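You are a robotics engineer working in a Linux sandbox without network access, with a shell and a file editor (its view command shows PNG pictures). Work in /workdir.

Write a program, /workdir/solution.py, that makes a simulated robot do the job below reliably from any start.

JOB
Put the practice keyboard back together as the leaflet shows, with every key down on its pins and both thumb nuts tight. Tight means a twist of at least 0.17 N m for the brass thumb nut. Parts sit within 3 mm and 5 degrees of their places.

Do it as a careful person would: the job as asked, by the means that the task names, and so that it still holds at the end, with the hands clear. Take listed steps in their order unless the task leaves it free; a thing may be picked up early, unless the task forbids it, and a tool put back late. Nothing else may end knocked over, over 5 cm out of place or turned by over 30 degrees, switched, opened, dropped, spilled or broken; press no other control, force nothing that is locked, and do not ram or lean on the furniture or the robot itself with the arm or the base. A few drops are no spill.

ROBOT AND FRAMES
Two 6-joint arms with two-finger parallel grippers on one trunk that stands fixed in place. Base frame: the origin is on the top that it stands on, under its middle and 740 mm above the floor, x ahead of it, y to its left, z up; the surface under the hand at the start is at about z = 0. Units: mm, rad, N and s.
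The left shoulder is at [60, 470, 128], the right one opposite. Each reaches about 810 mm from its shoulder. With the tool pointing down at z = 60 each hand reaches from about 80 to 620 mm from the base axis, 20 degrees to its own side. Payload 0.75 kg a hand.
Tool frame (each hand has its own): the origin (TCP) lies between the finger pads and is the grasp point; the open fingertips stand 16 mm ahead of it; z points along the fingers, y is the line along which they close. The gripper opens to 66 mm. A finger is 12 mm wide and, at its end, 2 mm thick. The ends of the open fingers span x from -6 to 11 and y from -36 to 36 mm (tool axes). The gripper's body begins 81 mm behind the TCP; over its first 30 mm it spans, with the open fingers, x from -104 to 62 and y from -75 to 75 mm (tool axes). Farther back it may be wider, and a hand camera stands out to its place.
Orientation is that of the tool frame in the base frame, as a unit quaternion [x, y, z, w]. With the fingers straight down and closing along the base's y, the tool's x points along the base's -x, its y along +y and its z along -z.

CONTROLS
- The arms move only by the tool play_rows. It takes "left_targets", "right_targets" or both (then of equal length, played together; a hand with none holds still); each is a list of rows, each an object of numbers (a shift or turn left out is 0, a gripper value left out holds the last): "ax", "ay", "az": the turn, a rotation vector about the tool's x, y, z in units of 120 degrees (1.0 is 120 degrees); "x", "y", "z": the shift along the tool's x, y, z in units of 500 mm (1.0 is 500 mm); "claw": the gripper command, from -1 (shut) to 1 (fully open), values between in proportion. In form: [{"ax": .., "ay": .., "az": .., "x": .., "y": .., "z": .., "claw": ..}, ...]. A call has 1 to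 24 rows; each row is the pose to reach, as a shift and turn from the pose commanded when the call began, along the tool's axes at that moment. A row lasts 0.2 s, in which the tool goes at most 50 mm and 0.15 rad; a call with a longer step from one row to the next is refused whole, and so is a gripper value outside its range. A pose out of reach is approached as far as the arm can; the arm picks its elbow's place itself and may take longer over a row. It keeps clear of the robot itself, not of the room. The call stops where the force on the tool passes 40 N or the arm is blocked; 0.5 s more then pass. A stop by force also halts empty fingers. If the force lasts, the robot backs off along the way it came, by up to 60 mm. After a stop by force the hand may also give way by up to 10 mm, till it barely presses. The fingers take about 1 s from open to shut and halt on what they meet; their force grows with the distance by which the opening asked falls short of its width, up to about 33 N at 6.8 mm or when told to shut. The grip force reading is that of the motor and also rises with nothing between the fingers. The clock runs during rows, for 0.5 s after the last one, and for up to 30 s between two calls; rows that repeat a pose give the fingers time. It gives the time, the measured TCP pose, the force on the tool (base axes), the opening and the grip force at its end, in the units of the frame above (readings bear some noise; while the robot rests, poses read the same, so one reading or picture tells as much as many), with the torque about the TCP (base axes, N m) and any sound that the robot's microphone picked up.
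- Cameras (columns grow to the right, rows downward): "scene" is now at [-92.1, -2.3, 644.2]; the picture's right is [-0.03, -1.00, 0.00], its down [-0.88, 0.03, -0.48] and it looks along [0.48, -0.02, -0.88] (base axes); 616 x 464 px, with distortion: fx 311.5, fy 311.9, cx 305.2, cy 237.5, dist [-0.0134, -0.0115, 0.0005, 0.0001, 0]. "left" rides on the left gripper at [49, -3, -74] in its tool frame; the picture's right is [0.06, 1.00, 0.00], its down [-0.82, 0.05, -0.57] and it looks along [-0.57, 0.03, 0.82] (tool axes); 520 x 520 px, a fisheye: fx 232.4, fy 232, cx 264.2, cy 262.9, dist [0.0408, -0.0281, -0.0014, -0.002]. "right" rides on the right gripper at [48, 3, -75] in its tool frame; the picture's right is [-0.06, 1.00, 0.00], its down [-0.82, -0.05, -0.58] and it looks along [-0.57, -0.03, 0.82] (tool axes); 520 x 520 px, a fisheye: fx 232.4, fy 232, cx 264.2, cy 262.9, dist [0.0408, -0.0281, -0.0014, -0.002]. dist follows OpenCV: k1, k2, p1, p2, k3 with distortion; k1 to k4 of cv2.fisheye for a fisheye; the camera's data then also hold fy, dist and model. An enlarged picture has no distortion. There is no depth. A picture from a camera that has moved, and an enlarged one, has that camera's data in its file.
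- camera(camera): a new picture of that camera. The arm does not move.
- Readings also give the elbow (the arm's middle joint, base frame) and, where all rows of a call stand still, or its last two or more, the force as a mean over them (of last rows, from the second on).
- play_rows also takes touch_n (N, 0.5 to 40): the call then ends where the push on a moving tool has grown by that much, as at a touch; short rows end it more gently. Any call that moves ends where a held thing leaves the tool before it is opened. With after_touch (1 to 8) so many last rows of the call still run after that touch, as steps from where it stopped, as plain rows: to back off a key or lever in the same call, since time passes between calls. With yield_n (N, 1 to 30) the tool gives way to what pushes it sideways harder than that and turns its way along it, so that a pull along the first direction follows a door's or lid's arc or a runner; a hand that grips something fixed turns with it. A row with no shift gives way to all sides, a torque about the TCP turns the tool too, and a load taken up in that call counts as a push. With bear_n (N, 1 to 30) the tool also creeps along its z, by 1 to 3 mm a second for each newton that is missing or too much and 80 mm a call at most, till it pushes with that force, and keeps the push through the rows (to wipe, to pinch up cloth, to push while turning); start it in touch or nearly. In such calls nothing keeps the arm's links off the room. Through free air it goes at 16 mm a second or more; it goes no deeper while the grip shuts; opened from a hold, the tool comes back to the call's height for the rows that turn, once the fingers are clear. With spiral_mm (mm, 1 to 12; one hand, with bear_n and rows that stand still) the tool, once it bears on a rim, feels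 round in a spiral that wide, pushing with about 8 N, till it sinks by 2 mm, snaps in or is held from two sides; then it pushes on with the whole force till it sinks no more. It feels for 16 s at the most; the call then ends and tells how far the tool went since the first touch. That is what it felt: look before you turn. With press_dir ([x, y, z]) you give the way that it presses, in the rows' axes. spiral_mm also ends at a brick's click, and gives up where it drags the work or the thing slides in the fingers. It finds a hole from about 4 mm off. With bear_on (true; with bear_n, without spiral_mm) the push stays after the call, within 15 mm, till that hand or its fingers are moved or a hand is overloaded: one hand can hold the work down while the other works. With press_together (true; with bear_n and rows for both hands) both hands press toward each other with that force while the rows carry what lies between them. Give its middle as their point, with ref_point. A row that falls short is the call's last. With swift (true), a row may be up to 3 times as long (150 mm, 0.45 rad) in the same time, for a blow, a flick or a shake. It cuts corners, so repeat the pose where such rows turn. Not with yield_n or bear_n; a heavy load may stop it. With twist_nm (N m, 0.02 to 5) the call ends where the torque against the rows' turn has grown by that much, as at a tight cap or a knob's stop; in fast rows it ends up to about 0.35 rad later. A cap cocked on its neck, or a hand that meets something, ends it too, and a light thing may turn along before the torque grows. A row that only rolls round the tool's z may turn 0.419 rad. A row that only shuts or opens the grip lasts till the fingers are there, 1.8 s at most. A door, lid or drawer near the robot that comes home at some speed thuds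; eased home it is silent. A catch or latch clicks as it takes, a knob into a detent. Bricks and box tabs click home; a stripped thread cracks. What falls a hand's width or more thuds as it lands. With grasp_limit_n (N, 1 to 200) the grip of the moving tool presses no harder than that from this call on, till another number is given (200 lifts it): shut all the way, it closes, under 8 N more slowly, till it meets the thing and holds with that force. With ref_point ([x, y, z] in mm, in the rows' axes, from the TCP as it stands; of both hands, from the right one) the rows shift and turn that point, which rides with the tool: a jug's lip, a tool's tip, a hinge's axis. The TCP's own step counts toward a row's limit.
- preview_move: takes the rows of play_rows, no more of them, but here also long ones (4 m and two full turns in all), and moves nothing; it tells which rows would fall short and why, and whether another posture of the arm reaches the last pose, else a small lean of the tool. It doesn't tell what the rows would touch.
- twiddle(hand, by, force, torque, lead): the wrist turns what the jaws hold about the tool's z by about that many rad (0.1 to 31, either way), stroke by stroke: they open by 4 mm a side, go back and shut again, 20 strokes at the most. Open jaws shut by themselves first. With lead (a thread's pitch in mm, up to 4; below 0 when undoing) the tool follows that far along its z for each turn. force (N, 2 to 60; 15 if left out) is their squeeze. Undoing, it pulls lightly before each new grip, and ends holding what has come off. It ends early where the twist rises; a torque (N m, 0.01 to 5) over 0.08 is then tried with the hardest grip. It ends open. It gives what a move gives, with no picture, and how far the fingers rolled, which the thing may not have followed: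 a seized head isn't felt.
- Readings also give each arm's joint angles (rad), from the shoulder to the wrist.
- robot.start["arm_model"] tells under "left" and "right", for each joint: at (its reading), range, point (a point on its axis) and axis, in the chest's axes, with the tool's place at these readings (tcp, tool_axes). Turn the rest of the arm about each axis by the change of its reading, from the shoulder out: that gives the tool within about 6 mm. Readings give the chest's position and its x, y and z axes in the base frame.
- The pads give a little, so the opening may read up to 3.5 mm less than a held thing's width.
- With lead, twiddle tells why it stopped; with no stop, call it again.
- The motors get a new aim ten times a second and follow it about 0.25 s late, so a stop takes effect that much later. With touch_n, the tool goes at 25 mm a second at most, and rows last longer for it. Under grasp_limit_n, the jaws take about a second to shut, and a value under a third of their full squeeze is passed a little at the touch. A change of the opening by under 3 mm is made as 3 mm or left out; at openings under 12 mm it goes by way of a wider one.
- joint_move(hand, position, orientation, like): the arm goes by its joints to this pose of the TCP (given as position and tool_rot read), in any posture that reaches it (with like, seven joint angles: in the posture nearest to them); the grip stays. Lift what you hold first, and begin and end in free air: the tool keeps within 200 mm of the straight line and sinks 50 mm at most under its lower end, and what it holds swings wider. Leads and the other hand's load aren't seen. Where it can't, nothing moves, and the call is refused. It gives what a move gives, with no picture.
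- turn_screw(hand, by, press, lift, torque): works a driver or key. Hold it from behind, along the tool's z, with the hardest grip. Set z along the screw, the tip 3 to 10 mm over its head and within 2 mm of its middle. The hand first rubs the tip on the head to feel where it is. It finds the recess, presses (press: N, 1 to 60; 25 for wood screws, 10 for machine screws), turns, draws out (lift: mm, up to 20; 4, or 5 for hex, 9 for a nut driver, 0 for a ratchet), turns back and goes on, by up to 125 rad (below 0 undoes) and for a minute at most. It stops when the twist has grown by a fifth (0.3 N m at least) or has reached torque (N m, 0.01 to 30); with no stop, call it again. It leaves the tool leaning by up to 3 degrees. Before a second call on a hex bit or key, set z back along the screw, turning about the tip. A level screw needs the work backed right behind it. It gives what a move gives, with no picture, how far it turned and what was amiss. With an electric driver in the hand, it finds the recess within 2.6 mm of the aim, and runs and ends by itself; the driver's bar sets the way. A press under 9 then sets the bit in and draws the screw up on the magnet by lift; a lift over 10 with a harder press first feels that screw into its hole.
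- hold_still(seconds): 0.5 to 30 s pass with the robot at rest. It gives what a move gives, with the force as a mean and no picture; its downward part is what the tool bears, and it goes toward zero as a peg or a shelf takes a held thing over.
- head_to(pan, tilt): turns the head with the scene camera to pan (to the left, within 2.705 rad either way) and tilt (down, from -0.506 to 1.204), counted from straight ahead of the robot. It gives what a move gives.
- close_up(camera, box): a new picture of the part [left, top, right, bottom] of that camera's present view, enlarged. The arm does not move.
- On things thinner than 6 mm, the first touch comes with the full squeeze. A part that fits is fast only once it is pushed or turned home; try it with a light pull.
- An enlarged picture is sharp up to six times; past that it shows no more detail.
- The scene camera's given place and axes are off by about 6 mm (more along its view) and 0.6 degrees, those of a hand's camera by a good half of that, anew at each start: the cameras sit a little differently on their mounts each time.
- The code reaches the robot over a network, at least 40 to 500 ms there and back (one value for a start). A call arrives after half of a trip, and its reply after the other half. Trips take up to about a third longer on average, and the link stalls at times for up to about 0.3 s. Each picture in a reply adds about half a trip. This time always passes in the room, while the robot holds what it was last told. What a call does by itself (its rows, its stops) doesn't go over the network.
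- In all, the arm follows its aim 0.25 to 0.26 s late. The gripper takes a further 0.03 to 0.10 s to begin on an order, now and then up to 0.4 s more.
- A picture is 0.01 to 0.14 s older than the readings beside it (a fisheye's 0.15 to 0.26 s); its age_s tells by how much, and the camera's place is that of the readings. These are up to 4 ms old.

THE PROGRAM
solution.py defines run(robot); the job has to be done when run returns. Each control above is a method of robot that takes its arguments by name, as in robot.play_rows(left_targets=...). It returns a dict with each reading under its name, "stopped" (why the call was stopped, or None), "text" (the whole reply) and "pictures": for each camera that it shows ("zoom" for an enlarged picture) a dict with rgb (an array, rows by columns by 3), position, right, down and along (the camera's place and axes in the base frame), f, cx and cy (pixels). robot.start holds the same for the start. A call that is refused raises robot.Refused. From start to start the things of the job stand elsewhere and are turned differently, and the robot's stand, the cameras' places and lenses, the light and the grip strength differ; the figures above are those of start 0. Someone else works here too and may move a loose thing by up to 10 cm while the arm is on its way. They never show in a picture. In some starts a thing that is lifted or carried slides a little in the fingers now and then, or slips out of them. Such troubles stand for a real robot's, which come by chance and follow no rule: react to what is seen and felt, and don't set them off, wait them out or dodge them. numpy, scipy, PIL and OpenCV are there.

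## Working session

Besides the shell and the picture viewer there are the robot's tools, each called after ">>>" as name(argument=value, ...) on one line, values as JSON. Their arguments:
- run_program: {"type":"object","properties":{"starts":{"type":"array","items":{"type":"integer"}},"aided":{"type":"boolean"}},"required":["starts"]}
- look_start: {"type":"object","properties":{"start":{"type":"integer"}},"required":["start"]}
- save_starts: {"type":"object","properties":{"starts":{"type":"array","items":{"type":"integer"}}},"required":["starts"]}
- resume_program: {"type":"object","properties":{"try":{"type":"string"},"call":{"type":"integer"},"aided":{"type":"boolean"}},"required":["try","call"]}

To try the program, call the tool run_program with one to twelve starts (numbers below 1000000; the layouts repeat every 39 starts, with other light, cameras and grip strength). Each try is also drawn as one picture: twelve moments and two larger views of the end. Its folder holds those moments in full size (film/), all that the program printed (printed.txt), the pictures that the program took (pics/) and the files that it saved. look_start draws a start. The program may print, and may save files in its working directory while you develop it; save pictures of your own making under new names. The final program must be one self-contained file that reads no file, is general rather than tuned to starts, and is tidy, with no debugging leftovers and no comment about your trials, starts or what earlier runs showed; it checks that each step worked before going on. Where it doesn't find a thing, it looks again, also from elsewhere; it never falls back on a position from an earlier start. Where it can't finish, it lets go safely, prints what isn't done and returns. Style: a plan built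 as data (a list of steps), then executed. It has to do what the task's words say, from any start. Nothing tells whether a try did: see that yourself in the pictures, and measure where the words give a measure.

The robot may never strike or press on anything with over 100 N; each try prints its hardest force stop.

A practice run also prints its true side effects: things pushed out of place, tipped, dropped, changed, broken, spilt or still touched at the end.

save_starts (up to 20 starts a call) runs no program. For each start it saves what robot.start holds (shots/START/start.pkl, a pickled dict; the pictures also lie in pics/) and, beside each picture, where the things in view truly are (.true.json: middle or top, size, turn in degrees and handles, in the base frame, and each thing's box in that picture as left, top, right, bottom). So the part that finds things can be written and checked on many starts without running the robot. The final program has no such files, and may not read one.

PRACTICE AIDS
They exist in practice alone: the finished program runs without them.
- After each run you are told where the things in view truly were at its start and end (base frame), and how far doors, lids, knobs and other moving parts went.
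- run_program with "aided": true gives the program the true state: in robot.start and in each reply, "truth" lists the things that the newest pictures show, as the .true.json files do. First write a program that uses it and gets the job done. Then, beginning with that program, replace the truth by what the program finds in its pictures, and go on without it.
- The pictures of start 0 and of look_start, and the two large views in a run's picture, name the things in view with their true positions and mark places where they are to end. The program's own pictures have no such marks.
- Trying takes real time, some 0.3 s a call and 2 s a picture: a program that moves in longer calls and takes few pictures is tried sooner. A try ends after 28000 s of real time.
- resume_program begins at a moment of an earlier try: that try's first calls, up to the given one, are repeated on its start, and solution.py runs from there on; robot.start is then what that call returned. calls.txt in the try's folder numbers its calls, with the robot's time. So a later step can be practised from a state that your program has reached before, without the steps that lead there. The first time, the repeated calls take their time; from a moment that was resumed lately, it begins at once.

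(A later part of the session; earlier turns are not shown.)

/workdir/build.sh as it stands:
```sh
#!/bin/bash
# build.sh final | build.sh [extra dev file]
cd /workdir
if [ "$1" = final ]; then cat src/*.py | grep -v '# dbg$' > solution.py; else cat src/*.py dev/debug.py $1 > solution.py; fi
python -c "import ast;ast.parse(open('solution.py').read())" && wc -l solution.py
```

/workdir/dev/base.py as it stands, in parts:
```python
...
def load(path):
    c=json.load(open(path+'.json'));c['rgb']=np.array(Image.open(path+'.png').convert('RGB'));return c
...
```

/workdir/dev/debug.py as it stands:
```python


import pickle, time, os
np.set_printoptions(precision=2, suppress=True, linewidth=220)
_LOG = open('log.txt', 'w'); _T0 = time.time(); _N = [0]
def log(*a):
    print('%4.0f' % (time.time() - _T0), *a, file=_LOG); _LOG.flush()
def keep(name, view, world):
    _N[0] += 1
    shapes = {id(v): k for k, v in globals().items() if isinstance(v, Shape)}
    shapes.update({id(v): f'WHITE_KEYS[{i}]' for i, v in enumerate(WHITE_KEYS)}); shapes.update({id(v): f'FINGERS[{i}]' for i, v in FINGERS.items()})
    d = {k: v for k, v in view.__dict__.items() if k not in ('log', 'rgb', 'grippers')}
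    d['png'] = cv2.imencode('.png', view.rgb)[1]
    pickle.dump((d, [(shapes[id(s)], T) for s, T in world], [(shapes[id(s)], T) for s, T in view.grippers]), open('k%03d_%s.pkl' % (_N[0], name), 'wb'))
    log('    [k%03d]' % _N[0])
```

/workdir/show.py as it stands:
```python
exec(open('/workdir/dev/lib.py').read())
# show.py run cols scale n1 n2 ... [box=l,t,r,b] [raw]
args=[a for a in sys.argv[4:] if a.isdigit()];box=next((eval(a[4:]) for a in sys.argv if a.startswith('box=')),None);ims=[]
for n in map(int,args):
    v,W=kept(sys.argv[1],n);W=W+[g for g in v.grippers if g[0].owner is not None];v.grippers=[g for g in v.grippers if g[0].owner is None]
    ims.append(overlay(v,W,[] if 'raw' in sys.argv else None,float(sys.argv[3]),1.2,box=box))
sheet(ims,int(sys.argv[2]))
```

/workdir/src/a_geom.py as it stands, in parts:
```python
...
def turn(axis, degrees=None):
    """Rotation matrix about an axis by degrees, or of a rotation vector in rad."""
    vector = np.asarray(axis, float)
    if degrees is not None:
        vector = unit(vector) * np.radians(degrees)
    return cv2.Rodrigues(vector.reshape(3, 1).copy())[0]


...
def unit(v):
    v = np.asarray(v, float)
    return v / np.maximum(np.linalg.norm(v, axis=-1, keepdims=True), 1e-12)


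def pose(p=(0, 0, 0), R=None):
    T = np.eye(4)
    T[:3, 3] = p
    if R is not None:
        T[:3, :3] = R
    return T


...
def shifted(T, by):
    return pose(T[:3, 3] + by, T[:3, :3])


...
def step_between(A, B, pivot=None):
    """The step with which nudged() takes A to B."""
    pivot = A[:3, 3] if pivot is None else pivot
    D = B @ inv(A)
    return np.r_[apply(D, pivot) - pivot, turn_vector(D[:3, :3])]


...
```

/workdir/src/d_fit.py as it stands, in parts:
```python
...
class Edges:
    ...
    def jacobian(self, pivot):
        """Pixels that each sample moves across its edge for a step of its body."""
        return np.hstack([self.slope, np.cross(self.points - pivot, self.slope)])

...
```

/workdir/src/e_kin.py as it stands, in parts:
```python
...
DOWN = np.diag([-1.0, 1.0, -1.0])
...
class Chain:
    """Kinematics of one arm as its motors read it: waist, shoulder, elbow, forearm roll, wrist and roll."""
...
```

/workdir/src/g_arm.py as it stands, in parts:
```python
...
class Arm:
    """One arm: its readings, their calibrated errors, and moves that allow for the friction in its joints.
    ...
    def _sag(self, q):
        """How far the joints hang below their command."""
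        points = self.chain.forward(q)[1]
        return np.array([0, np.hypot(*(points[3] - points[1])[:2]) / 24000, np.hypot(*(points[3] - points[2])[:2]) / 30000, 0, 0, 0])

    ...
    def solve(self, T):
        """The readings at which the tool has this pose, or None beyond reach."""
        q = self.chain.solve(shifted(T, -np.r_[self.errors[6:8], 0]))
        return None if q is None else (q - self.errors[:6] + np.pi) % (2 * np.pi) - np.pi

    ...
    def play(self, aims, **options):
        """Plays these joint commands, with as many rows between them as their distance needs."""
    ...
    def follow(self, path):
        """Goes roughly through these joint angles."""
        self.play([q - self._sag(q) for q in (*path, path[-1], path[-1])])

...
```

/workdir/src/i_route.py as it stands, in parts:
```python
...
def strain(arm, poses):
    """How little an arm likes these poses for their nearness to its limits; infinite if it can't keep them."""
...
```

```bash
cd /workdir && awk '/621  lowered/{f=1} f' runs/016_start12/log.txt | cut -c1-200 | head -60; tail -n 14 runs/018_start12/log.txt | cut -c1-600; python show.py 016_start12 2 2 53 54 box=100,60,420,420
```

```text
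 621  lowered 3.27 5.1 6.9 [1.83 2.57 6.1 ]
 626   glide right [-0.36  0.86 -0.97] [0.12 0.01 0.38] [ 0.6   0.17  2.93  1.61 -6.17 -4.88] F [-0.6, -0.3, -3.5]
 626 TROUBLE the white key E caught on the way down
 626 == seating the white key E t 277.5 492.0
 626 route white key E 0.0 [('right', array([-41.,   0.,   8.]), array([ 0.3,  0. , -1. ]), 0)]
 626   travel right [360.  18. 119.] via 0 margin 2.0 q [ 1.09  0.68  0.94 -0.2   1.38 -2.04]
 630   settle right [1.11 2.49 3.25] [ 0.66 -0.24  0.11] [ -0.4    0.33 -10.58   1.67  -2.46  -1.98] F [2.3, 2.2, 2.2]
 633   settle right [-0.32 -1.35 -2.3 ] [-0.43  0.21 -0.25] [-0.36  2.97  1.72 -0.37  4.54  3.04] F [-1.3, -1.9, 0.2]
 634   frame 0.71 0.67 600 [ 0.06 -0.15 -0.16 -0.06  0.01 -0.09]
 634   sight white key E 0.91 193 [-0.   -0.01 -0.07 -0.03 -0.05 -0.05] sd [0.12 0.15 0.51 1.26 0.36 0.07]
 634     [k055]
 634  lined 1.73 2.3 3.1 [-0.44 -1.31  2.68]
 637   settle right [0.57 0.95 2.23] [ 0.62 -0.42  0.1 ] [  0.35  -7.52   7.36  -2.19 -12.76   1.86] F [1.6, 1.2, 1.3]
 641   settle right [-0.31  0.29  1.05] [-0.    0.18  0.03] [-0.3   1.22 -6.24  3.34  6.06 -2.59] F [-0.1, -0.5, 1.4]
 643   settle right [-0.11 -1.18 -2.  ] [-0.29  0.02 -0.18] [ 0.01  0.57  5.57 -2.35 -0.65  3.65] F [-0.5, -0.9, 1.1]
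 645   frame 0.73 0.65 592 [ 0.11  0.   -0.   -0.01 -0.03 -0.03]
 645   sight white key E 0.91 191 [-0.01 -0.01 -0.05 -0.06  0.11  0.02] sd [0.12 0.15 0.52 1.25 0.36 0.06]
 645     [k056]
 645  lined 1.45 -2.5 -1.7 [-0.21 -1.23 -2.09]
 648   settle right [-0.16 -0.58  0.19] [-0.27  0.09  0.27] [-0.18  0.54 -1.93  0.2   5.01 -6.23] F [-1.9, -3.9, 0.6]
 651   settle right [-0.59  1.42 -0.81] [ 0.39 -0.18  0.15] [  1.96  -2.13   7.15  -0.34 -12.37   2.38] F [0.0, -1.3, 1.0]
 654   settle right [1.44 0.04 0.83] [ 0.02 -0.07 -0.19] [-1.87  2.66 -7.3  -0.97  3.93  0.61] F [1.6, 2.2, 1.4]
 655   frame 0.71 0.66 585 [-0.22  0.15  0.13  0.03 -0.02  0.01]
 655   sight white key E 0.92 192 [ 0.    0.   -0.04 -0.08  0.03  0.01] sd [0.12 0.15 0.51 1.26 0.36 0.07]
 655     [k057]
 655  lined 1.89 0.6 0.7 [ 1.79 -0.03  0.7 ]
 659   settle right [-0.62  0.92 -0.75] [ 0.    0.04 -0.08] [ 1.64  3.36 -3.61  0.32  1.2   2.9 ] F [1.5, 3.2, 1.3]
 662   settle right [ 0.17 -0.65  1.7 ] [ 0.   -0.01  0.03] [-0.8  -3.23  0.08  0.19  2.66 -2.09] F [1.5, 1.4, 2.4]
 664   settle right [-0.48 -1.16 -2.74] [-0.37  0.4  -0.02] [-1.34  3.18  2.26  3.68  2.98 -2.16] F [-0.9, -1.4, -0.2]
 666   frame 0.72 0.66 603 [ 0.06 -0.29 -0.17  0.04  0.07 -0.01]
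 666   sight white key E 0.92 190 [ 0.01 -0.01  0.06 -0.1   0.    0.01] sd [0.12 0.15 0.51 1.25 0.36 0.06]
 666     [k058]
 666  lined 1.04 -3.5 -2.0 [-0.65 -0.8  -2.81]
 668   settle right [0.02 0.89 3.36] [ 0.46 -0.28  0.26] [ 0.77 -6.86  1.93 -0.55 -5.21 -2.59] F [0.7, 1.2, 1.5]
 671   settle right [ 0.39  0.59 -0.36] [ 0.08 -0.09 -0.25] [ 0.35  2.58 -3.11 -1.51 -0.31  5.08] F [1.2, 1.1, 1.7]
 673   settle right [ 0.47 -1.08 -3.6 ] [-0.32  0.16  0.05] [-1.71  3.48  5.33  0.1  -3.07 -2.03] F [1.5, 2.7, 0.6]
 674   frame 0.72 0.67 590 [ 0.12  0.21  0.1  -0.04 -0.03 -0.  ]
 674   sight white key E 0.92 194 [-0.01 -0.   -0.03 -0.04  0.02  0.01] sd [0.12 0.15 0.5  1.24 0.35 0.06]
 674     [k059]
 674  lined 1.34 -4.3 -3.3 [ 0.32 -1.16 -3.84]
 677   settle right [-0.79 -0.25  1.36] [ 0.13 -0.16  0.01] [ 1.65 -6.    6.67 -1.92 -3.38  2.63] F [2.7, 3.5, 1.9]
 681   settle right [0.13 0.96 2.87] [ 0.26  0.04 -0.14] [-0.25  0.16 -9.96  2.75  6.3   0.46] F [1.5, 1.2, 1.5]
 684   settle right [ 0.71 -0.79 -0.78] [-0.3   0.04  0.22] [-1.42  2.15 -1.41 -0.84  2.96 -6.09] F [1.7, 2.3, 1.0]
 685   frame 0.73 0.65 584 [-0.1  -0.12  0.06 -0.01  0.02  0.04]
 685   sight white key E 0.92 193 [ 0.03  0.01 -0.04 -0.01  0.04  0.01] sd [0.12 0.15 0.5  1.26 0.36 0.06]
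 685     [k060]
 685  lined 1.22 -1.1 -0.7 [ 0.89 -0.38 -0.91]
 688   settle right [-0.98  0.48 -0.02] [ 0.12 -0.02 -0.23] [ 2.03 -1.03  2.   -0.31 -1.59  6.75] F [1.0, 1.9, 2.1]
 691   settle right [ 0.34 -0.44 -0.06] [-0.26  0.08  0.1 ] [-0.75  2.6  -4.72 -0.1   5.98 -4.  ] F [0.0, -0.2, 0.6]
 694   settle right [-1.65 -1.6  -3.87] [-0.51  0.44  0.13] [ 0.26  1.33  9.17  3.26  0.39 -2.43] F [-3.9, -7.1, -0.8]
 694 TROUBLE the white key E could not be lined up
left_joint angles: [0.916, 0.457, 0.0, 1.318, 0.002, 1.377, -2.227]
left_elbow: [173.2, 323.0, 371.0]
right_position: [284.4, -36.4, 264.0]
right_tool_rot: [-0.005, 1.0, -0.009, -0.007]
right_ft_force: [0.2, 0.1, 0.2]
right_wrist_torque: [-0.01, 0.01, 0.06]
right_finger_gap: 66.0
right_grasp_force: 0.1
right_joint angles: [1.091, 0.6, 0.0, 0.553, 0.005, 2.011, 1.084]
right_elbow: [161.0, -275.9, 341.9]
left joints allow a turn about the tool's z of: [0.698, -5.236]
chest position: [-0.1, -0.1, 127.9]
chest axes: [[1.0, 0.0, 0.0], [0.0, 1.0, 0.0], [0.0, 0.0, 1.0]]
head pan, tilt: [-0.012, 1.101]
```

View /workdir/pics/tmp.png

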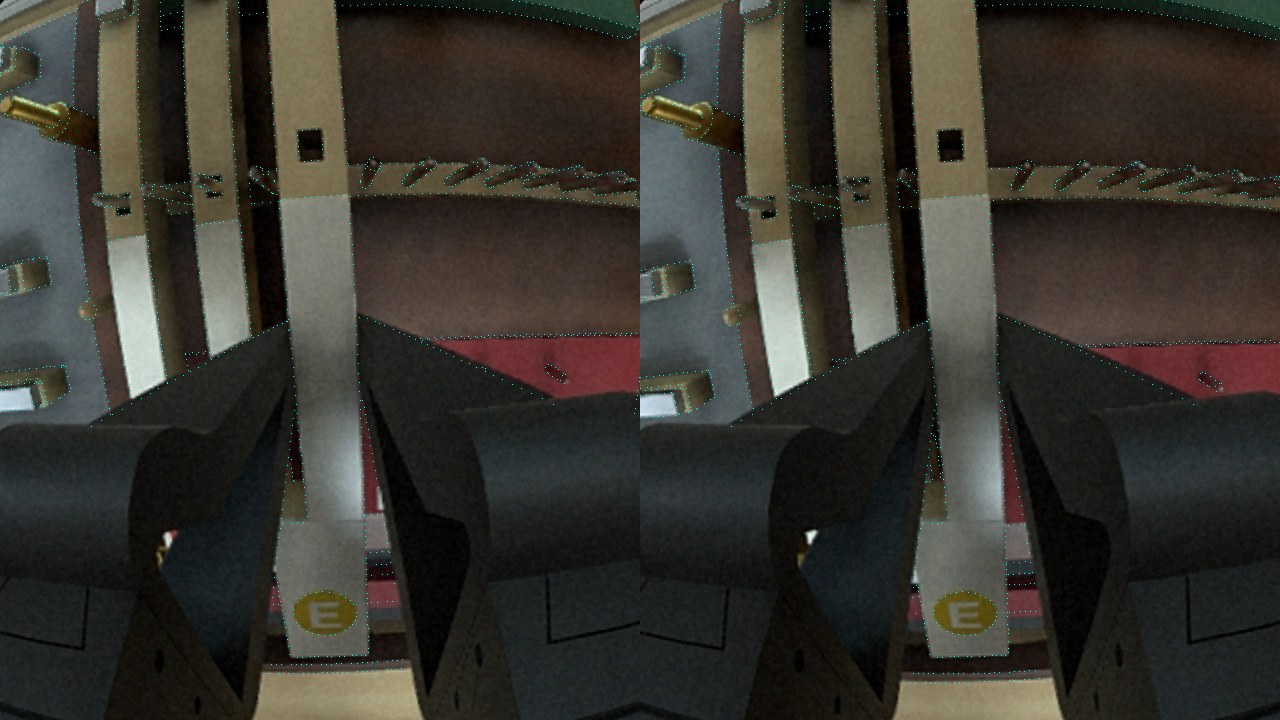

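```bash
cd /workdir && for r in runs/015_* runs/013_* runs/016*; do echo $r $(ls -l --time-style=full-iso $r/log.txt 2>/dev/null | awk '{print $7}') $(tail -n1 $r/log.txt | cut -c1-40) $(stat -c %w $r | cut -c12-20) $(tail -n1 $r/calls.txt | cut -c1-80); done; ls runs/016_start12 | grep -v pkl; head -5 runs/016_start12/calls.txt | cut -c1-200; wc -l runs/016_start12/calls.txt; awk '{print $2,$3,$4}' runs/016_start12/calls.txt | tail -3; nproc; free -g | head -2
```

```text
runs/015_start0 18:33:11.298765864 18:33:10. 12 11.2 s close_up
runs/015_start17 18:33:11.706765879 18:33:11. 12 9.2 s close_up
runs/015_start2 18:33:26.902766434 18:33:26. 12 12.4 s close_up
runs/015_start26 18:33:10.670765841 18:33:10. 12 8.9 s close_up
runs/015_start28 18:33:26.902766434 18:33:26. 12 10.5 s close_up
runs/015_start8 18:33:12.246765899 18:33:10. 12 8.4 s close_up
runs/013_start12 18:02:57.638699576 18:02:56. 108 176.8 s play_rows
runs/013_start35 18:02:57.674699578 18:02:56. 108 165.6 s play_rows
runs/016_start12 19:30:58.961540985 694 TROUBLE the white key E could not b 19:19:23. 227 555.2 s play_rows
calls.txt
film
film.png
log.txt
pics
printed.txt
solution.py
1 3.5 s play_rows
2 8.8 s play_rows
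3 10.1 s head_to
4 10.3 s camera
5 10.7 s close_up
227 runs/016_start12/calls.txt
549.4 s play_rows
552.3 s play_rows
555.2 s play_rows
2
               total        used        free      shared  buff/cache   available
Mem:               3           0           3           0           0           3
```

```bash
cd /workdir && ls runs/016_start12/pics | wc -l; ls runs/016_start12/pics | tail -12; tail -30 runs/016_start12/calls.txt | tr '\n' ';'; du -sh runs; df -h /workdir | tail -1; grep -n -B12 -A3 "left_joint angles" runs/018_start12/log.txt | cut -c1-300 | head -40
```

```text
138
241_right.json
241_right.png
246_right.json
246_right.png
250_right.json
250_right.png
254_right.json
254_right.png
259_right.json
259_right.png
263_right.json
263_right.png
198 489.6 s play_rows;199 489.8 s camera;200 492.0 s play_rows;201 493.3 s play_rows;202 496.2 s play_rows;203 499.2 s play_rows;204 499.4 s camera;205 502.7 s play_rows;206 505.6 s play_rows;207 508.5 s play_rows;208 508.7 s camera;209 512.0 s play_rows;210 515.0 s play_rows;211 517.9 s play_rows;212 518.1 s camera;213 521.4 s play_rows;214 524.4 s play_rows;215 527.2 s play_rows;216 527.5 s camera;217 530.8 s play_rows;218 533.7 s play_rows;219 536.6 s play_rows;220 536.8 s camera;221 540.1 s play_rows;222 543.0 s play_rows;223 545.9 s play_rows;224 546.1 s camera;225 549.4 s play_rows;226 552.3 s play_rows;227 555.2 s play_rows;381M	runs
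/dev/vda        252G  2.0G   80G   3% /
34-  40 z.2x10 [-2.3 10.5  0.7  2.   2.1 -4.2] [-3. 11.  1.  2.  2. -4.] [ 0.2  1.  -5.2] 47.3
35-  41 touch [-2.3  9.1 -0.9  1.9  2.4 -4.2] [-3.  9. -1.  2.  2. -4.] [ 0.4  0.7 -4.1] 48.6
36-  42 touch [-2.4  9.  -1.2  1.9  4.1 -4.2] [-3.  9. -1.  2.  4. -4.] [ 0.2  1.  -3.9] 49.9
37-  43 touch [-2.2  8.6  0.2  1.9  3.3 -4.2] [-3.  9. -0.  2.  3. -4.] [ 0.   1.1 -4.2] 51.2
38-  44 touch [-2.4  8.1 -0.8  2.2  2.9 -4.2] [-3.  8. -1.  2.  3. -4.] [ 0.3  0.8 -3.6] 52.5
39-  44 t: 52.5
40-left_position: [350.2, 90.9, 110.4]
41-left_tool_rot: [1.0, -0.001, -0.004, -0.003]
42-left_ft_force: [0.0, -0.5, 2.7]
43-left_wrist_torque: [0.05, 0.01, -0.04]
44-left_finger_gap: 66.0
45-left_grasp_force: 0.1
46:left_joint angles: [0.916, 0.457, 0.0, 1.318, 0.002, 1.377, -2.227]
47-left_elbow: [173.2, 323.0, 371.0]
48-right_position: [284.4, -36.4, 264.0]
49-right_tool_rot: [-0.005, 1.0, -0.009, -0.007]
```

```bash
cd /workdir && cat > dev/x7.py <<'EOF'
FR = np.array([5.5, 13, 9, 2.5, 4, 6]) / 1000
SC = np.array([1.3, 2, 3, 2, 3, 3]) / 1000
def run(robot):
    arms=[Arm(robot,s) for s in ('left','right')];data=[]
    rng=np.random.default_rng(int(robot.start['left_position'][0]*10))
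    for A in arms: A.follow([A.chain.solve(pose((280,470*A.chain.sign,280),DOWN))])
    for A in arms:
        ch=A.chain;x=np.c_[np.zeros(6),FR];P=np.array([np.diag([.004**2,(.3*f)**2]) for f in FR])
        def step(T,tag,rows):
            nonlocal x,P
            goal=ch.solve(T);mv=goal-A.q;way=np.sign(mv)*(np.abs(mv)>.5*SC);q0=A.q
            A.play([q0+s*mv-A._sag(goal)-x[:,0]+way*x[:,1] for s in rows])
            e=A.q-goal;H=np.c_[np.ones(6),-way]*np.abs(way)[:,None]
            PH=np.einsum('jab,jb->ja',P,H);K=PH/(np.sum(PH*H,1)+SC**2)[:,None]
            x=x+K*e[:,None];P=P-K[:,:,None]*PH[:,None,:]+np.diag([.0007**2,.0002**2])
            data.append(dict(side=A.side,tag=tag,T=T,goal=goal,q0=q0,q=A.q,aim=A.aim,way=way,x=x.copy(),F=A.reply[A.side+'_ft_force'],M=A.reply[A.side+'_wrist_torque'],rows=rows,t=A.reply['t'],miss=step_between(T,ch.pose(A.q))))
        for trial in range(9):
            while True:
                T=pose((rng.uniform(270,420),ch.sign*rng.uniform(-60,130),125),turn(Z,180)@turn(Y,rng.choice([-15,0,15]))@DOWN)
                if strain(A,[shifted(T,25*Z)])<2:break
            A.follow([np.r_[A.q[:5],ch.solve(T)[5]],ch.solve(shifted(T,20*Z))]);P=P+np.diag([.003**2,.0005**2])
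            rows=[(0,.5,1,1),(1,1),(0,.3,.6,.8,.9,1,1,1)][trial%3]
            for h in (12,7,4,2,0,-2,-5,-15):step(shifted(T,h*Z),h,rows)
            step(shifted(T,20*Z),'up',(0,.25,.5,.75,1,1))
        log(A.side,x.T*1000)
        A.follow([np.r_[ch.solve(pose((280,470*ch.sign,280),DOWN))[:5],A.q[5]]])
    pickle.dump((data,robot.start['arm_model'],robot.start['chest position']),open('data.pkl','wb'))
EOF
./build.sh dev/x7.py
```

```text
1703 solution.py
```

>>> run_program(starts=[12,35,6], aided=true)

```text
start 12: the program ran to its end; ended at 341 s after 186 calls; force stops 0; side effects: none; picture: runs/019_start12/film.png
truly, at the start (base frame, mm): red-dot piano key middle [431.0, 242.0, 22.0], turned 180.0 degrees; orange-dot piano key middle [485.0, -282.0, 22.0], turned 0.0 degrees; yellow-dot piano key middle [327.0, -282.0, 22.0], turned 0.0 degrees; green-dot piano key middle [480.0, 242.0, 22.0], turned 180.0 degrees; teal-dot piano key middle [336.0, 242.0, 22.0], turned 180.0 degrees; blue-dot piano key middle [379.0, -282.0, 22.0], turned 0.0 degrees; purple-dot piano key middle [392.0, 242.0, 22.0], turned 180.0 degrees; pink-dot piano key middle [433.0, -282.0, 22.0], turned 0.0 degrees; black piano key middle [290.0, 217.0, 24.0], turned 180.0 degrees; black piano key middle [247.0, 217.0, 24.0], turned 180.0 degrees; black piano key middle [204.0, 217.0, 24.0], turned 180.0 degrees; black piano key middle [282.0, -257.0, 24.0], turned 0.0 degrees; black piano key middle [237.0, -257.0, 24.0], turned 0.0 degrees; cheek block middle [477.0, 413.0, 25.0], turned -126.0 degrees; cheek block middle [425.0, -428.0, 25.0], turned -90.0 degrees; front slat middle [185.0, -20.0, 21.0], turned -90.0 degrees
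truly, at the end (base frame, mm): red-dot piano key middle [431.0, 242.0, 22.0], turned 180.0 degrees; orange-dot piano key middle [485.0, -282.0, 22.0], turned 0.0 degrees; yellow-dot piano key middle [327.0, -282.0, 22.0], turned 0.0 degrees; green-dot piano key middle [480.0, 242.0, 22.0], turned 180.0 degrees; teal-dot piano key middle [336.0, 242.0, 22.0], turned 180.0 degrees; blue-dot piano key middle [379.0, -282.0, 22.0], turned 0.0 degrees; purple-dot piano key middle [392.0, 242.0, 22.0], turned 180.0 degrees; pink-dot piano key middle [433.0, -282.0, 22.0], turned 0.0 degrees; black piano key middle [290.0, 217.0, 24.0], turned 180.0 degrees; black piano key middle [247.0, 217.0, 24.0], turned 180.0 degrees; black piano key middle [204.0, 217.0, 24.0], turned 180.0 degrees; black piano key middle [282.0, -257.0, 24.0], turned 0.0 degrees; black piano key middle [237.0, -257.0, 24.0], turned 0.0 degrees; cheek block middle [477.0, 413.0, 25.0], turned -126.0 degrees; cheek block middle [425.0, -428.0, 25.0], turned -90.0 degrees; front slat middle [185.0, -20.0, 21.0], turned -90.0 degrees

start 35: the program ran to its end; ended at 332 s after 186 calls; force stops 0; side effects: none; picture: runs/019_start35/film.png
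truly, at the start (base frame, mm): red-dot piano key middle [431.0, 242.0, 22.0], turned 180.0 degrees; orange-dot piano key middle [485.0, -282.0, 22.0], turned 0.0 degrees; yellow-dot piano key middle [327.0, -282.0, 22.0], turned 0.0 degrees; green-dot piano key middle [480.0, 242.0, 22.0], turned 180.0 degrees; teal-dot piano key middle [336.0, 242.0, 22.0], turned 180.0 degrees; blue-dot piano key middle [379.0, -282.0, 22.0], turned 0.0 degrees; purple-dot piano key middle [392.0, 242.0, 22.0], turned 180.0 degrees; pink-dot piano key middle [433.0, -282.0, 22.0], turned 0.0 degrees; black piano key middle [290.0, 217.0, 24.0], turned 180.0 degrees; black piano key middle [247.0, 217.0, 24.0], turned 180.0 degrees; black piano key middle [204.0, 217.0, 24.0], turned 180.0 degrees; black piano key middle [282.0, -257.0, 24.0], turned 0.0 degrees; black piano key middle [237.0, -257.0, 24.0], turned 0.0 degrees; cheek block middle [425.0, 388.0, 25.0], turned -90.0 degrees; cheek block middle [425.0, -428.0, 25.0], turned -90.0 degrees; front slat middle [97.0, -78.0, 13.0], turned -89.0 degrees
truly, at the end (base frame, mm): red-dot piano key middle [431.0, 242.0, 22.0], turned 180.0 degrees; orange-dot piano key middle [485.0, -282.0, 22.0], turned 0.0 degrees; yellow-dot piano key middle [327.0, -282.0, 22.0], turned 0.0 degrees; green-dot piano key middle [480.0, 242.0, 22.0], turned 180.0 degrees; teal-dot piano key middle [336.0, 242.0, 22.0], turned 180.0 degrees; blue-dot piano key middle [379.0, -282.0, 22.0], turned 0.0 degrees; purple-dot piano key middle [392.0, 242.0, 22.0], turned 180.0 degrees; pink-dot piano key middle [433.0, -282.0, 22.0], turned 0.0 degrees; black piano key middle [290.0, 217.0, 24.0], turned 180.0 degrees; black piano key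 middle [247.0, 217.0, 24.0], turned 180.0 degrees; black piano key middle [204.0, 217.0, 24.0], turned 180.0 degrees; black piano key middle [282.0, -257.0, 24.0], turned 0.0 degrees; black piano key middle [237.0, -257.0, 24.0], turned 0.0 degrees; cheek block middle [425.0, 388.0, 25.0], turned -90.0 degrees; cheek block middle [425.0, -428.0, 25.0], turned -90.0 degrees; front slat middle [97.0, -78.0, 13.0], turned -89.0 degrees

start 6: the program ran to its end; ended at 351 s after 186 calls; force stops 0; side effects: none; picture: runs/019_start6/film.png
truly, at the start (base frame, mm): red-dot piano key middle [431.0, 242.0, 22.0], turned 180.0 degrees; orange-dot piano key middle [485.0, -282.0, 22.0], turned 0.0 degrees; yellow-dot piano key middle [327.0, -282.0, 22.0], turned 0.0 degrees; green-dot piano key middle [480.0, 242.0, 22.0], turned 180.0 degrees; teal-dot piano key middle [336.0, 242.0, 22.0], turned 180.0 degrees; blue-dot piano key middle [379.0, -282.0, 22.0], turned 0.0 degrees; purple-dot piano key middle [392.0, 242.0, 22.0], turned 180.0 degrees; pink-dot piano key middle [433.0, -282.0, 22.0], turned 0.0 degrees; black piano key middle [290.0, 217.0, 24.0], turned 180.0 degrees; black piano key middle [247.0, 217.0, 24.0], turned 180.0 degrees; black piano key middle [33.0, 182.0, 16.0], turned -178.0 degrees; black piano key middle [282.0, -257.0, 24.0], turned 0.0 degrees; black piano key middle [237.0, -257.0, 24.0], turned 0.0 degrees; cheek block middle [425.0, 388.0, 25.0], turned -90.0 degrees; cheek block middle [425.0, -428.0, 25.0], turned -90.0 degrees; front slat middle [185.0, -20.0, 21.0], turned -90.0 degrees
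truly, at the end (base frame, mm): red-dot piano key middle [431.0, 242.0, 22.0], turned 180.0 degrees; orange-dot piano key middle [485.0, -282.0, 22.0], turned 0.0 degrees; yellow-dot piano key middle [327.0, -282.0, 22.0], turned 0.0 degrees; green-dot piano key middle [480.0, 242.0, 22.0], turned 180.0 degrees; teal-dot piano key middle [336.0, 242.0, 22.0], turned 180.0 degrees; blue-dot piano key middle [379.0, -282.0, 22.0], turned 0.0 degrees; purple-dot piano key middle [392.0, 242.0, 22.0], turned 180.0 degrees; pink-dot piano key middle [433.0, -282.0, 22.0], turned 0.0 degrees; black piano key middle [290.0, 217.0, 24.0], turned 180.0 degrees; black piano key middle [247.0, 217.0, 24.0], turned 180.0 degrees; black piano key middle [33.0, 182.0, 16.0], turned -178.0 degrees; black piano key middle [282.0, -257.0, 24.0], turned 0.0 degrees; black piano key middle [237.0, -257.0, 24.0], turned 0.0 degrees; cheek block middle [425.0, 388.0, 25.0], turned -90.0 degrees; cheek block middle [425.0, -428.0, 25.0], turned -90.0 degrees; front slat middle [185.0, -20.0, 21.0], turned -90.0 degrees
```

```bash
cd /workdir && cat > /tmp/an.py <<'EOF'
exec(open('/workdir/dev/lib.py').read())
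run=sys.argv[1];D=[]
for f in sorted(glob.glob(f'/workdir/runs/{run}_*/data.pkl')):
    data,am,cp=pickle.load(open(f,'rb'));chs={s:Chain({'arm_model':am,'chest position':cp},s) for s in am}
    for d in data:d['ch']=chs[d['side']];d['f']=f
    D+=data;print([l.strip() for l in open(f[:-8]+'log.txt')])
for rows in sorted({d['rows'] for d in D if d['tag']!='up'},key=len):
    print(rows)
    for tag in (12,7,4,2,0,-2,-5,-15):
        S=[d for d in D if d['rows']==rows and d['tag']==tag]
        def rt(d):
            u=unit((d['T'][:3,3]-d['ch'].shoulder)*[1,1,0]);m=d['miss'];return [m[:3]@u,m[:3]@np.cross(Z,u),m[2]]
        m=np.array([rt(d) for d in S]);e=np.array([(d['q']-d['goal'])*1000 for d in S])
        print(' ',tag,len(S),'rad/tan/z mean',m.mean(0),'rms',np.sqrt((m**2).mean(0)),'max',abs(m).max(0),'joint rms',np.sqrt((e**2).mean(0)).round(1))
for f in sorted({d['f'] for d in D}):
  for side in ('left','right'):
    S=[d for d in D if d['f']==f and d['side']==side]
    tau=np.array([d['ch'].jacobian(d['q'])[1].T@np.r_[np.array(d['F'])/1000,d['M']] for d in S])
    sag=np.array([Arm._sag(type('o',(),{'chain':d['ch']}),d['q']) for d in S])
    dd=np.array([d['q']-d['aim'] for d in S])-sag
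    out=[]
    for j in range(6):
        p=np.polyfit(dd[:,j],tau[:,j],1);out.append((p[0],-p[1]/p[0]*1000,np.std(tau[:,j]-np.polyval(p,dd[:,j]))/abs(p[0])*1000))
    print(side,'K',np.array(out)[:,0].round(0),'zero',np.array(out)[:,1].round(1),'res',np.array(out)[:,2].round(1))
EOF
python /tmp/an.py 019
```

```text
['130 left [[-0.34 -0.7   7.87 -0.64 -5.99  0.67]', '[ 5.47 10.68 11.56  2.52  4.49  6.33]]', '254 right [[ 1.7   6.4  -1.22 -4.73 -1.28  0.47]', '[ 6.57 11.57  7.68  2.24  1.71  4.56]]']
['128 left [[-1.48  7.92 -1.38  1.2   1.16  0.03]', '[ 6.07 14.95  9.66  1.02  2.83  4.65]]', '249 right [[ 0.81  5.43  1.94 -2.03  0.47  3.86]', '[ 5.39 12.57 10.54  2.23  2.67  6.27]]']
['136 left [[-1.68  3.28  7.03  2.29 -5.09 -1.05]', '[ 6.1  13.86  7.14  2.18  1.28  3.37]]', '263 right [[ 1.12  1.59  4.55 -1.93 -2.57  6.01]', '[ 5.75 11.48  5.86  2.3  -0.3   3.75]]']
(1, 1)
  12 18 rad/tan/z mean [ 0.01 -0.26  0.04] rms [0.49 0.9  1.42] max [1.23 1.54 3.4 ] joint rms [2.3 3.9 4.6 2.4 4.4 2.2]
  7 18 rad/tan/z mean [ 0.02  0.19 -0.14] rms [0.76 0.67 1.06] max [1.46 1.81 2.21] joint rms [1.3 2.5 5.7 2.  3.8 2.5]
  4 18 rad/tan/z mean [0.03 0.14 0.07] rms [0.51 0.73 0.97] max [1.24 1.65 1.94] joint rms [1.4 1.5 3.9 1.9 4.1 2.5]
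  2 18 rad/tan/z mean [0.03 0.07 0.13] rms [0.46 0.38 1.29] max [0.91 0.82 2.72] joint rms [0.7 1.8 4.9 1.8 5.  1.9]
  0 18 rad/tan/z mean [-0.11  0.07  0.19] rms [0.39 0.26 1.19] max [0.8  0.82 2.65] joint rms [0.5 1.5 3.4 1.3 3.4 2.4]
  -2 18 rad/tan/z mean [-0.29  0.04 -0.35] rms [0.89 0.27 1.21] max [2.19 0.46 2.3 ] joint rms [0.5 2.1 4.  1.4 4.2 2.1]
  -5 18 rad/tan/z mean [ 0.01  0.06 -0.45] rms [0.52 0.36 1.65] max [1.48 0.64 3.11] joint rms [0.5 2.7 5.2 2.2 4.4 2.9]
  -15 18 rad/tan/z mean [-0.05  0.09 -0.7 ] rms [0.6  0.4  1.14] max [1.5  0.85 1.91] joint rms [0.5 2.3 5.  1.5 3.9 2.4]
(0, 0.5, 1, 1)
  12 18 rad/tan/z mean [ 0.29 -0.17 -0.6 ] rms [0.65 0.94 1.88] max [1.36 2.49 3.25] joint rms [1.8 3.2 5.7 2.8 6.  2.7]
  7 18 rad/tan/z mean [-0.06  0.27 -0.62] rms [0.5  0.6  1.38] max [0.95 1.37 2.67] joint rms [1.6 1.5 5.2 2.7 4.4 3.6]
  4 18 rad/tan/z mean [-0.12  0.05 -0.09] rms [0.59 0.57 1.24] max [1.73 1.25 3.3 ] joint rms [0.8 1.8 4.1 2.8 4.9 2.4]
  2 18 rad/tan/z mean [0.04 0.01 0.28] rms [0.45 0.48 0.74] max [1.06 0.83 1.68] joint rms [0.6 1.2 3.1 2.2 3.2 1.7]
  0 18 rad/tan/z mean [-0.1   0.07  0.03] rms [0.34 0.42 1.23] max [0.85 0.99 2.32] joint rms [0.5 1.3 3.6 2.3 3.6 2.3]
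  -2 18 rad/tan/z mean [-0.29 -0.25 -0.06] rms [0.5  0.42 1.26] max [1.03 1.17 2.96] joint rms [0.5 1.9 4.3 2.2 4.3 2. ]
  -5 18 rad/tan/z mean [0.01 0.02 0.43] rms [0.69 0.38 0.96] max [1.28 0.86 1.71] joint rms [0.4 1.8 4.  2.  3.  2.4]
  -15 18 rad/tan/z mean [0.15 0.   0.12] rms [0.66 0.43 0.86] max [1.23 1.   1.58] joint rms [0.6 2.5 5.9 2.1 4.5 2.9]
(0, 0.3, 0.6, 0.8, 0.9, 1, 1, 1)
  12 18 rad/tan/z mean [ 0.07  0.42 -0.2 ] rms [0.66 1.2  1.54] max [1.57 2.55 3.47] joint rms [2.2 2.2 4.  3.1 3.8 2.4]
  7 18 rad/tan/z mean [ 0.04 -0.06 -0.04] rms [0.57 0.79 1.87] max [1.49 1.7  4.77] joint rms [1.7 3.1 5.7 2.1 5.3 3.2]
  4 18 rad/tan/z mean [0.1  0.1  0.19] rms [0.63 0.53 1.49] max [1.27 1.42 2.95] joint rms [0.8 2.3 5.4 2.5 4.5 2.3]
  2 18 rad/tan/z mean [-0.23 -0.08 -0.4 ] rms [0.66 0.53 1.3 ] max [2.43 1.92 4.07] joint rms [0.8 2.1 3.7 1.6 2.6 2.2]
  0 18 rad/tan/z mean [0.04 0.06 0.43] rms [1.07 0.35 1.6 ] max [4.05 1.01 4.81] joint rms [0.8 2.4 6.  1.8 4.7 2.7]
  -2 18 rad/tan/z mean [ 0.05 -0.07 -0.39] rms [0.54 0.42 1.06] max [1.01 1.03 2.57] joint rms [0.8 2.  3.1 2.1 4.3 2.6]
  -5 18 rad/tan/z mean [-0.14  0.24 -0.49] rms [0.51 0.35 1.23] max [1.03 0.68 2.37] joint rms [0.5 1.2 5.2 2.  4.3 1.4]
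  -15 18 rad/tan/z mean [-0.03 -0.08  0.02] rms [0.71 0.34 1.07] max [1.42 0.81 3.51] joint rms [0.5 2.5 4.8 1.9 4.1 2.9]
left K [ 23.  36.  82. -14.  14.   7.] zero [-1.6 12.   6.3  0.9 26.8 -0.9] res [11.6 20.6 12.4  9.4 62.5  5.5]
right K [ 13.  42. 104.  -8. -19.   8.] zero [  1.7   8.2   1.7  -3.3 -16.5   1.3] res [19.7 15.2  7.9 17.4 40.   4.9]
left K [ 25.  18.  92.  -1. -81.   7.] zero [ 1.2 19.5  1.5 -0.5 -4.1 -0.1] res [ 13.3  40.2   9.2 102.8  10.3   5.7]
right K [ 17.  31. 101.   1. -41.   6.] zero [ -0.3  16.1   2.4   4.8 -10.4   0.6] res [18.3 25.6  9.1 90.1 20.3  5.8]
left K [ 32.  31.  91.  -4. -24.   6.] zero [ -0.4   9.3   4.1  -1.1 -12.   -0.6] res [ 9.7 20.3  8.4 33.5 31.6  5.1]
right K [19. 53. 66. -3. 24.  5.] zero [ 0.8  3.4  8.8 -4.3  7.2  0.9] res [15.7  9.7 11.  39.2 25.1  7. ]
```

```bash
cd /workdir && cat > /tmp/an2.py <<'EOF'
exec(open('/tmp/an.py').read().split('for rows in')[0])
S=[d for d in D if d['tag'] in (4,2,0,-2,-5,-15)]
e=np.array([(d['q']-d['goal'])*1000 for d in S]);print(np.corrcoef(e.T))
w=np.array([d['way'] for d in S]);print('way mean',w.mean(0),abs(w).mean(0))
for d in D[:18]:print(d['tag'],'mv',((d['goal']-d['q0'])*1000).round(0),'d',((d['q']-d['aim'])*1000).round(1),'e',((d['q']-d['goal'])*1000).round(1),d['F'],d['M'])
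EOF
python /tmp/an2.py 019
```

```text
['130 left [[-0.34 -0.7   7.87 -0.64 -5.99  0.67]', '[ 5.47 10.68 11.56  2.52  4.49  6.33]]', '254 right [[ 1.7   6.4  -1.22 -4.73 -1.28  0.47]', '[ 6.57 11.57  7.68  2.24  1.71  4.56]]']
['128 left [[-1.48  7.92 -1.38  1.2   1.16  0.03]', '[ 6.07 14.95  9.66  1.02  2.83  4.65]]', '249 right [[ 0.81  5.43  1.94 -2.03  0.47  3.86]', '[ 5.39 12.57 10.54  2.23  2.67  6.27]]']
['136 left [[-1.68  3.28  7.03  2.29 -5.09 -1.05]', '[ 6.1  13.86  7.14  2.18  1.28  3.37]]', '263 right [[ 1.12  1.59  4.55 -1.93 -2.57  6.01]', '[ 5.75 11.48  5.86  2.3  -0.3   3.75]]']
[[ 1.    0.04 -0.06 -0.27  0.06  0.23]
 [ 0.04  1.   -0.48  0.09  0.41 -0.02]
 [-0.06 -0.48  1.    0.03 -0.8   0.03]
 [-0.27  0.09  0.03  1.    0.04 -0.25]
 [ 0.06  0.41 -0.8   0.04  1.    0.03]
 [ 0.23 -0.02  0.03 -0.25  0.03  1.  ]]
way mean [ 0.03  0.39  0.86 -0.08 -0.92 -0.01] [0.3  0.7  0.92 0.64 0.94 0.61]
12 mv [  1.  15.   3.  -2. -22.   5.] d [-3.6  8.   4.2  0.3  1.2  0.6] e [ 1.9  2.5  3.4 -2.2 -2.8  6.6] [0.5, -0.5, 2.1] [0.05, 0.05, -0.04]
7 mv [ -2.   1.   8.   1. -12.  -3.] d [4.4 8.2 3.7 2.3 0.2 0.1] e [-2.4  0.4  0.3  4.1 -1.7 -9.6] [-0.1, -1.0, 2.8] [0.09, 0.02, 0.1]
4 mv [ 2.  2.  6. -5. -7. 12.] d [-5.3 10.6  2.   3.9  2.8 -8.5] e [-1.3  2.6 -1.6  3.3  1.7 -5.4] [0.6, -0.4, 2.1] [0.03, 0.04, -0.04]
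2 mv [ 1. -1.  6. -4. -7.  7.] d [-4.5 21.   5.8  2.7 -4.7 -4.8] e [ 0.3  0.2  2.8  0.3 -6.4  0.6] [2.0, -2.7, 0.8] [0.01, -0.01, -0.06]
0 mv [-0.  1.  2. -1.  1.  1.] d [ 0.5  9.6  4.8  4.6 -1.6 -2.3] e [ 0.6  0.7  1.1  4.6  2.2 -1.1] [1.0, -0.7, 2.4] [-0.01, -0.05, 0.02]
-2 mv [-1.  1.  3. -5. -8.  3.] d [ 0.6 10.8  1.5  6.   3.7 -8.1] e [ 0.6  1.6 -2.5  3.5  3.8 -2.9] [0.1, -0.4, 2.3] [0.03, 0.05, 0.03]
-5 mv [ -1.   1.   9.  -4. -13.   5.] d [ 0.4 10.5  1.3  4.3  4.1 -4.2] e [ 0.4  0.7 -2.   0.4  3.1  1.9] [0.1, -0.8, 2.0] [0.03, 0.06, -0.04]
-15 mv [ -0.   9.  22.  -3. -32.   6.] d [ 0.5 10.6  3.6  3.3  0.8 -4.9] e [ 0.5  0.6  0.8 -0.8 -0.9  0.7] [0.5, -1.1, 2.1] [0.07, 0.06, 0.03]
up mv [ -1. -29. -77.  10. 103. -28.] d [ 0.4 29.9 23.1 -0.7  2.9  6. ] e [ 0.5 -3.5  3.   0.7  9.   3.3] [-0.8, 1.2, -2.9] [-0.09, -0.07, 0.04]
12 mv [ -5.  12.  12.   3. -23.   4.] d [ 5.9 12.1  5.3 -2.7 -2.  -1.5] e [ 1.3 -1.9  1.7 -1.7 -4.7  3.5] [0.4, -1.2, 1.9] [0.07, -0.04, -0.06]
7 mv [ -1.   1.  16.   1. -12.  -7.] d [ 3.7 15.3  6.2  0.  -4.2  6.8] e [-2.1  2.7  1.6  2.3 -4.1  0.9] [2.1, -2.4, 2.1] [0.1, -0.03, 0.08]
4 mv [ 2. -3.  9. -3. -6. -3.] d [-6.4 37.2 -0.6  0.9  2.9  0.9] e [-1.7  3.2 -5.8 -2.8  4.5 -5.5] [1.3, -2.7, -0.3] [-0.05, 0.03, 0.05]
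2 mv [  2.  -3.  13.   3. -11.   4.] d [ -5.5  34.1  15.8  -4.4 -10.   -7.9] e [ 0.4 -2.  12.3 -2.6 -9.8 -4.1] [6.0, -10.2, 2.3] [0.07, -0.01, -0.03]
0 mv [-0.  2. -6.  2.  3.  3.] d [ 0.  12.7 18.6 -3.   1.2 -8.2] e [ 0.7 -1.4 -6.4 -0.2  7.4 -2.9] [-4.4, 9.6, -2.3] [0.0, -0.03, -0.01]
-2 mv [ -1.   2.  13.   0. -14.   1.] d [ 4.8 13.3  4.1 -3.8 -2.3 -2.1] e [ 0.4 -0.3 -1.8 -3.2 -0.5 -0.7] [-0.3, -1.1, 1.5] [-0.09, 0.03, -0.07]
-5 mv [-0.  1. 11.  3. -9. -1.] d [-0.2 24.  -1.4 -5.9  3.3 -0.2] e [ 0.3 -0.2 -6.9 -3.   5.2  1.2] [2.8, -4.3, 1.9] [0.03, 0.06, 0.02]
-15 mv [ -0.   2.  37.   2. -36.  -8.] d [ 0.2 12.6  9.5 -3.1 -5.7  7.9] e [ 0.7 -0.8  5.6  0.9 -5.   4.5] [2.2, -4.0, 2.0] [0.1, 0.01, 0.07]
up mv [  -1.    2. -124.    3.  119.   22.] d [ 4.8 11.  20.5  0.2 -1.8 -1.3] e [ 0.1 -2.2 -0.6  3.9  0.9  4. ] [-6.1, 10.2, -2.6] [-0.04, -0.09, -0.01]
```

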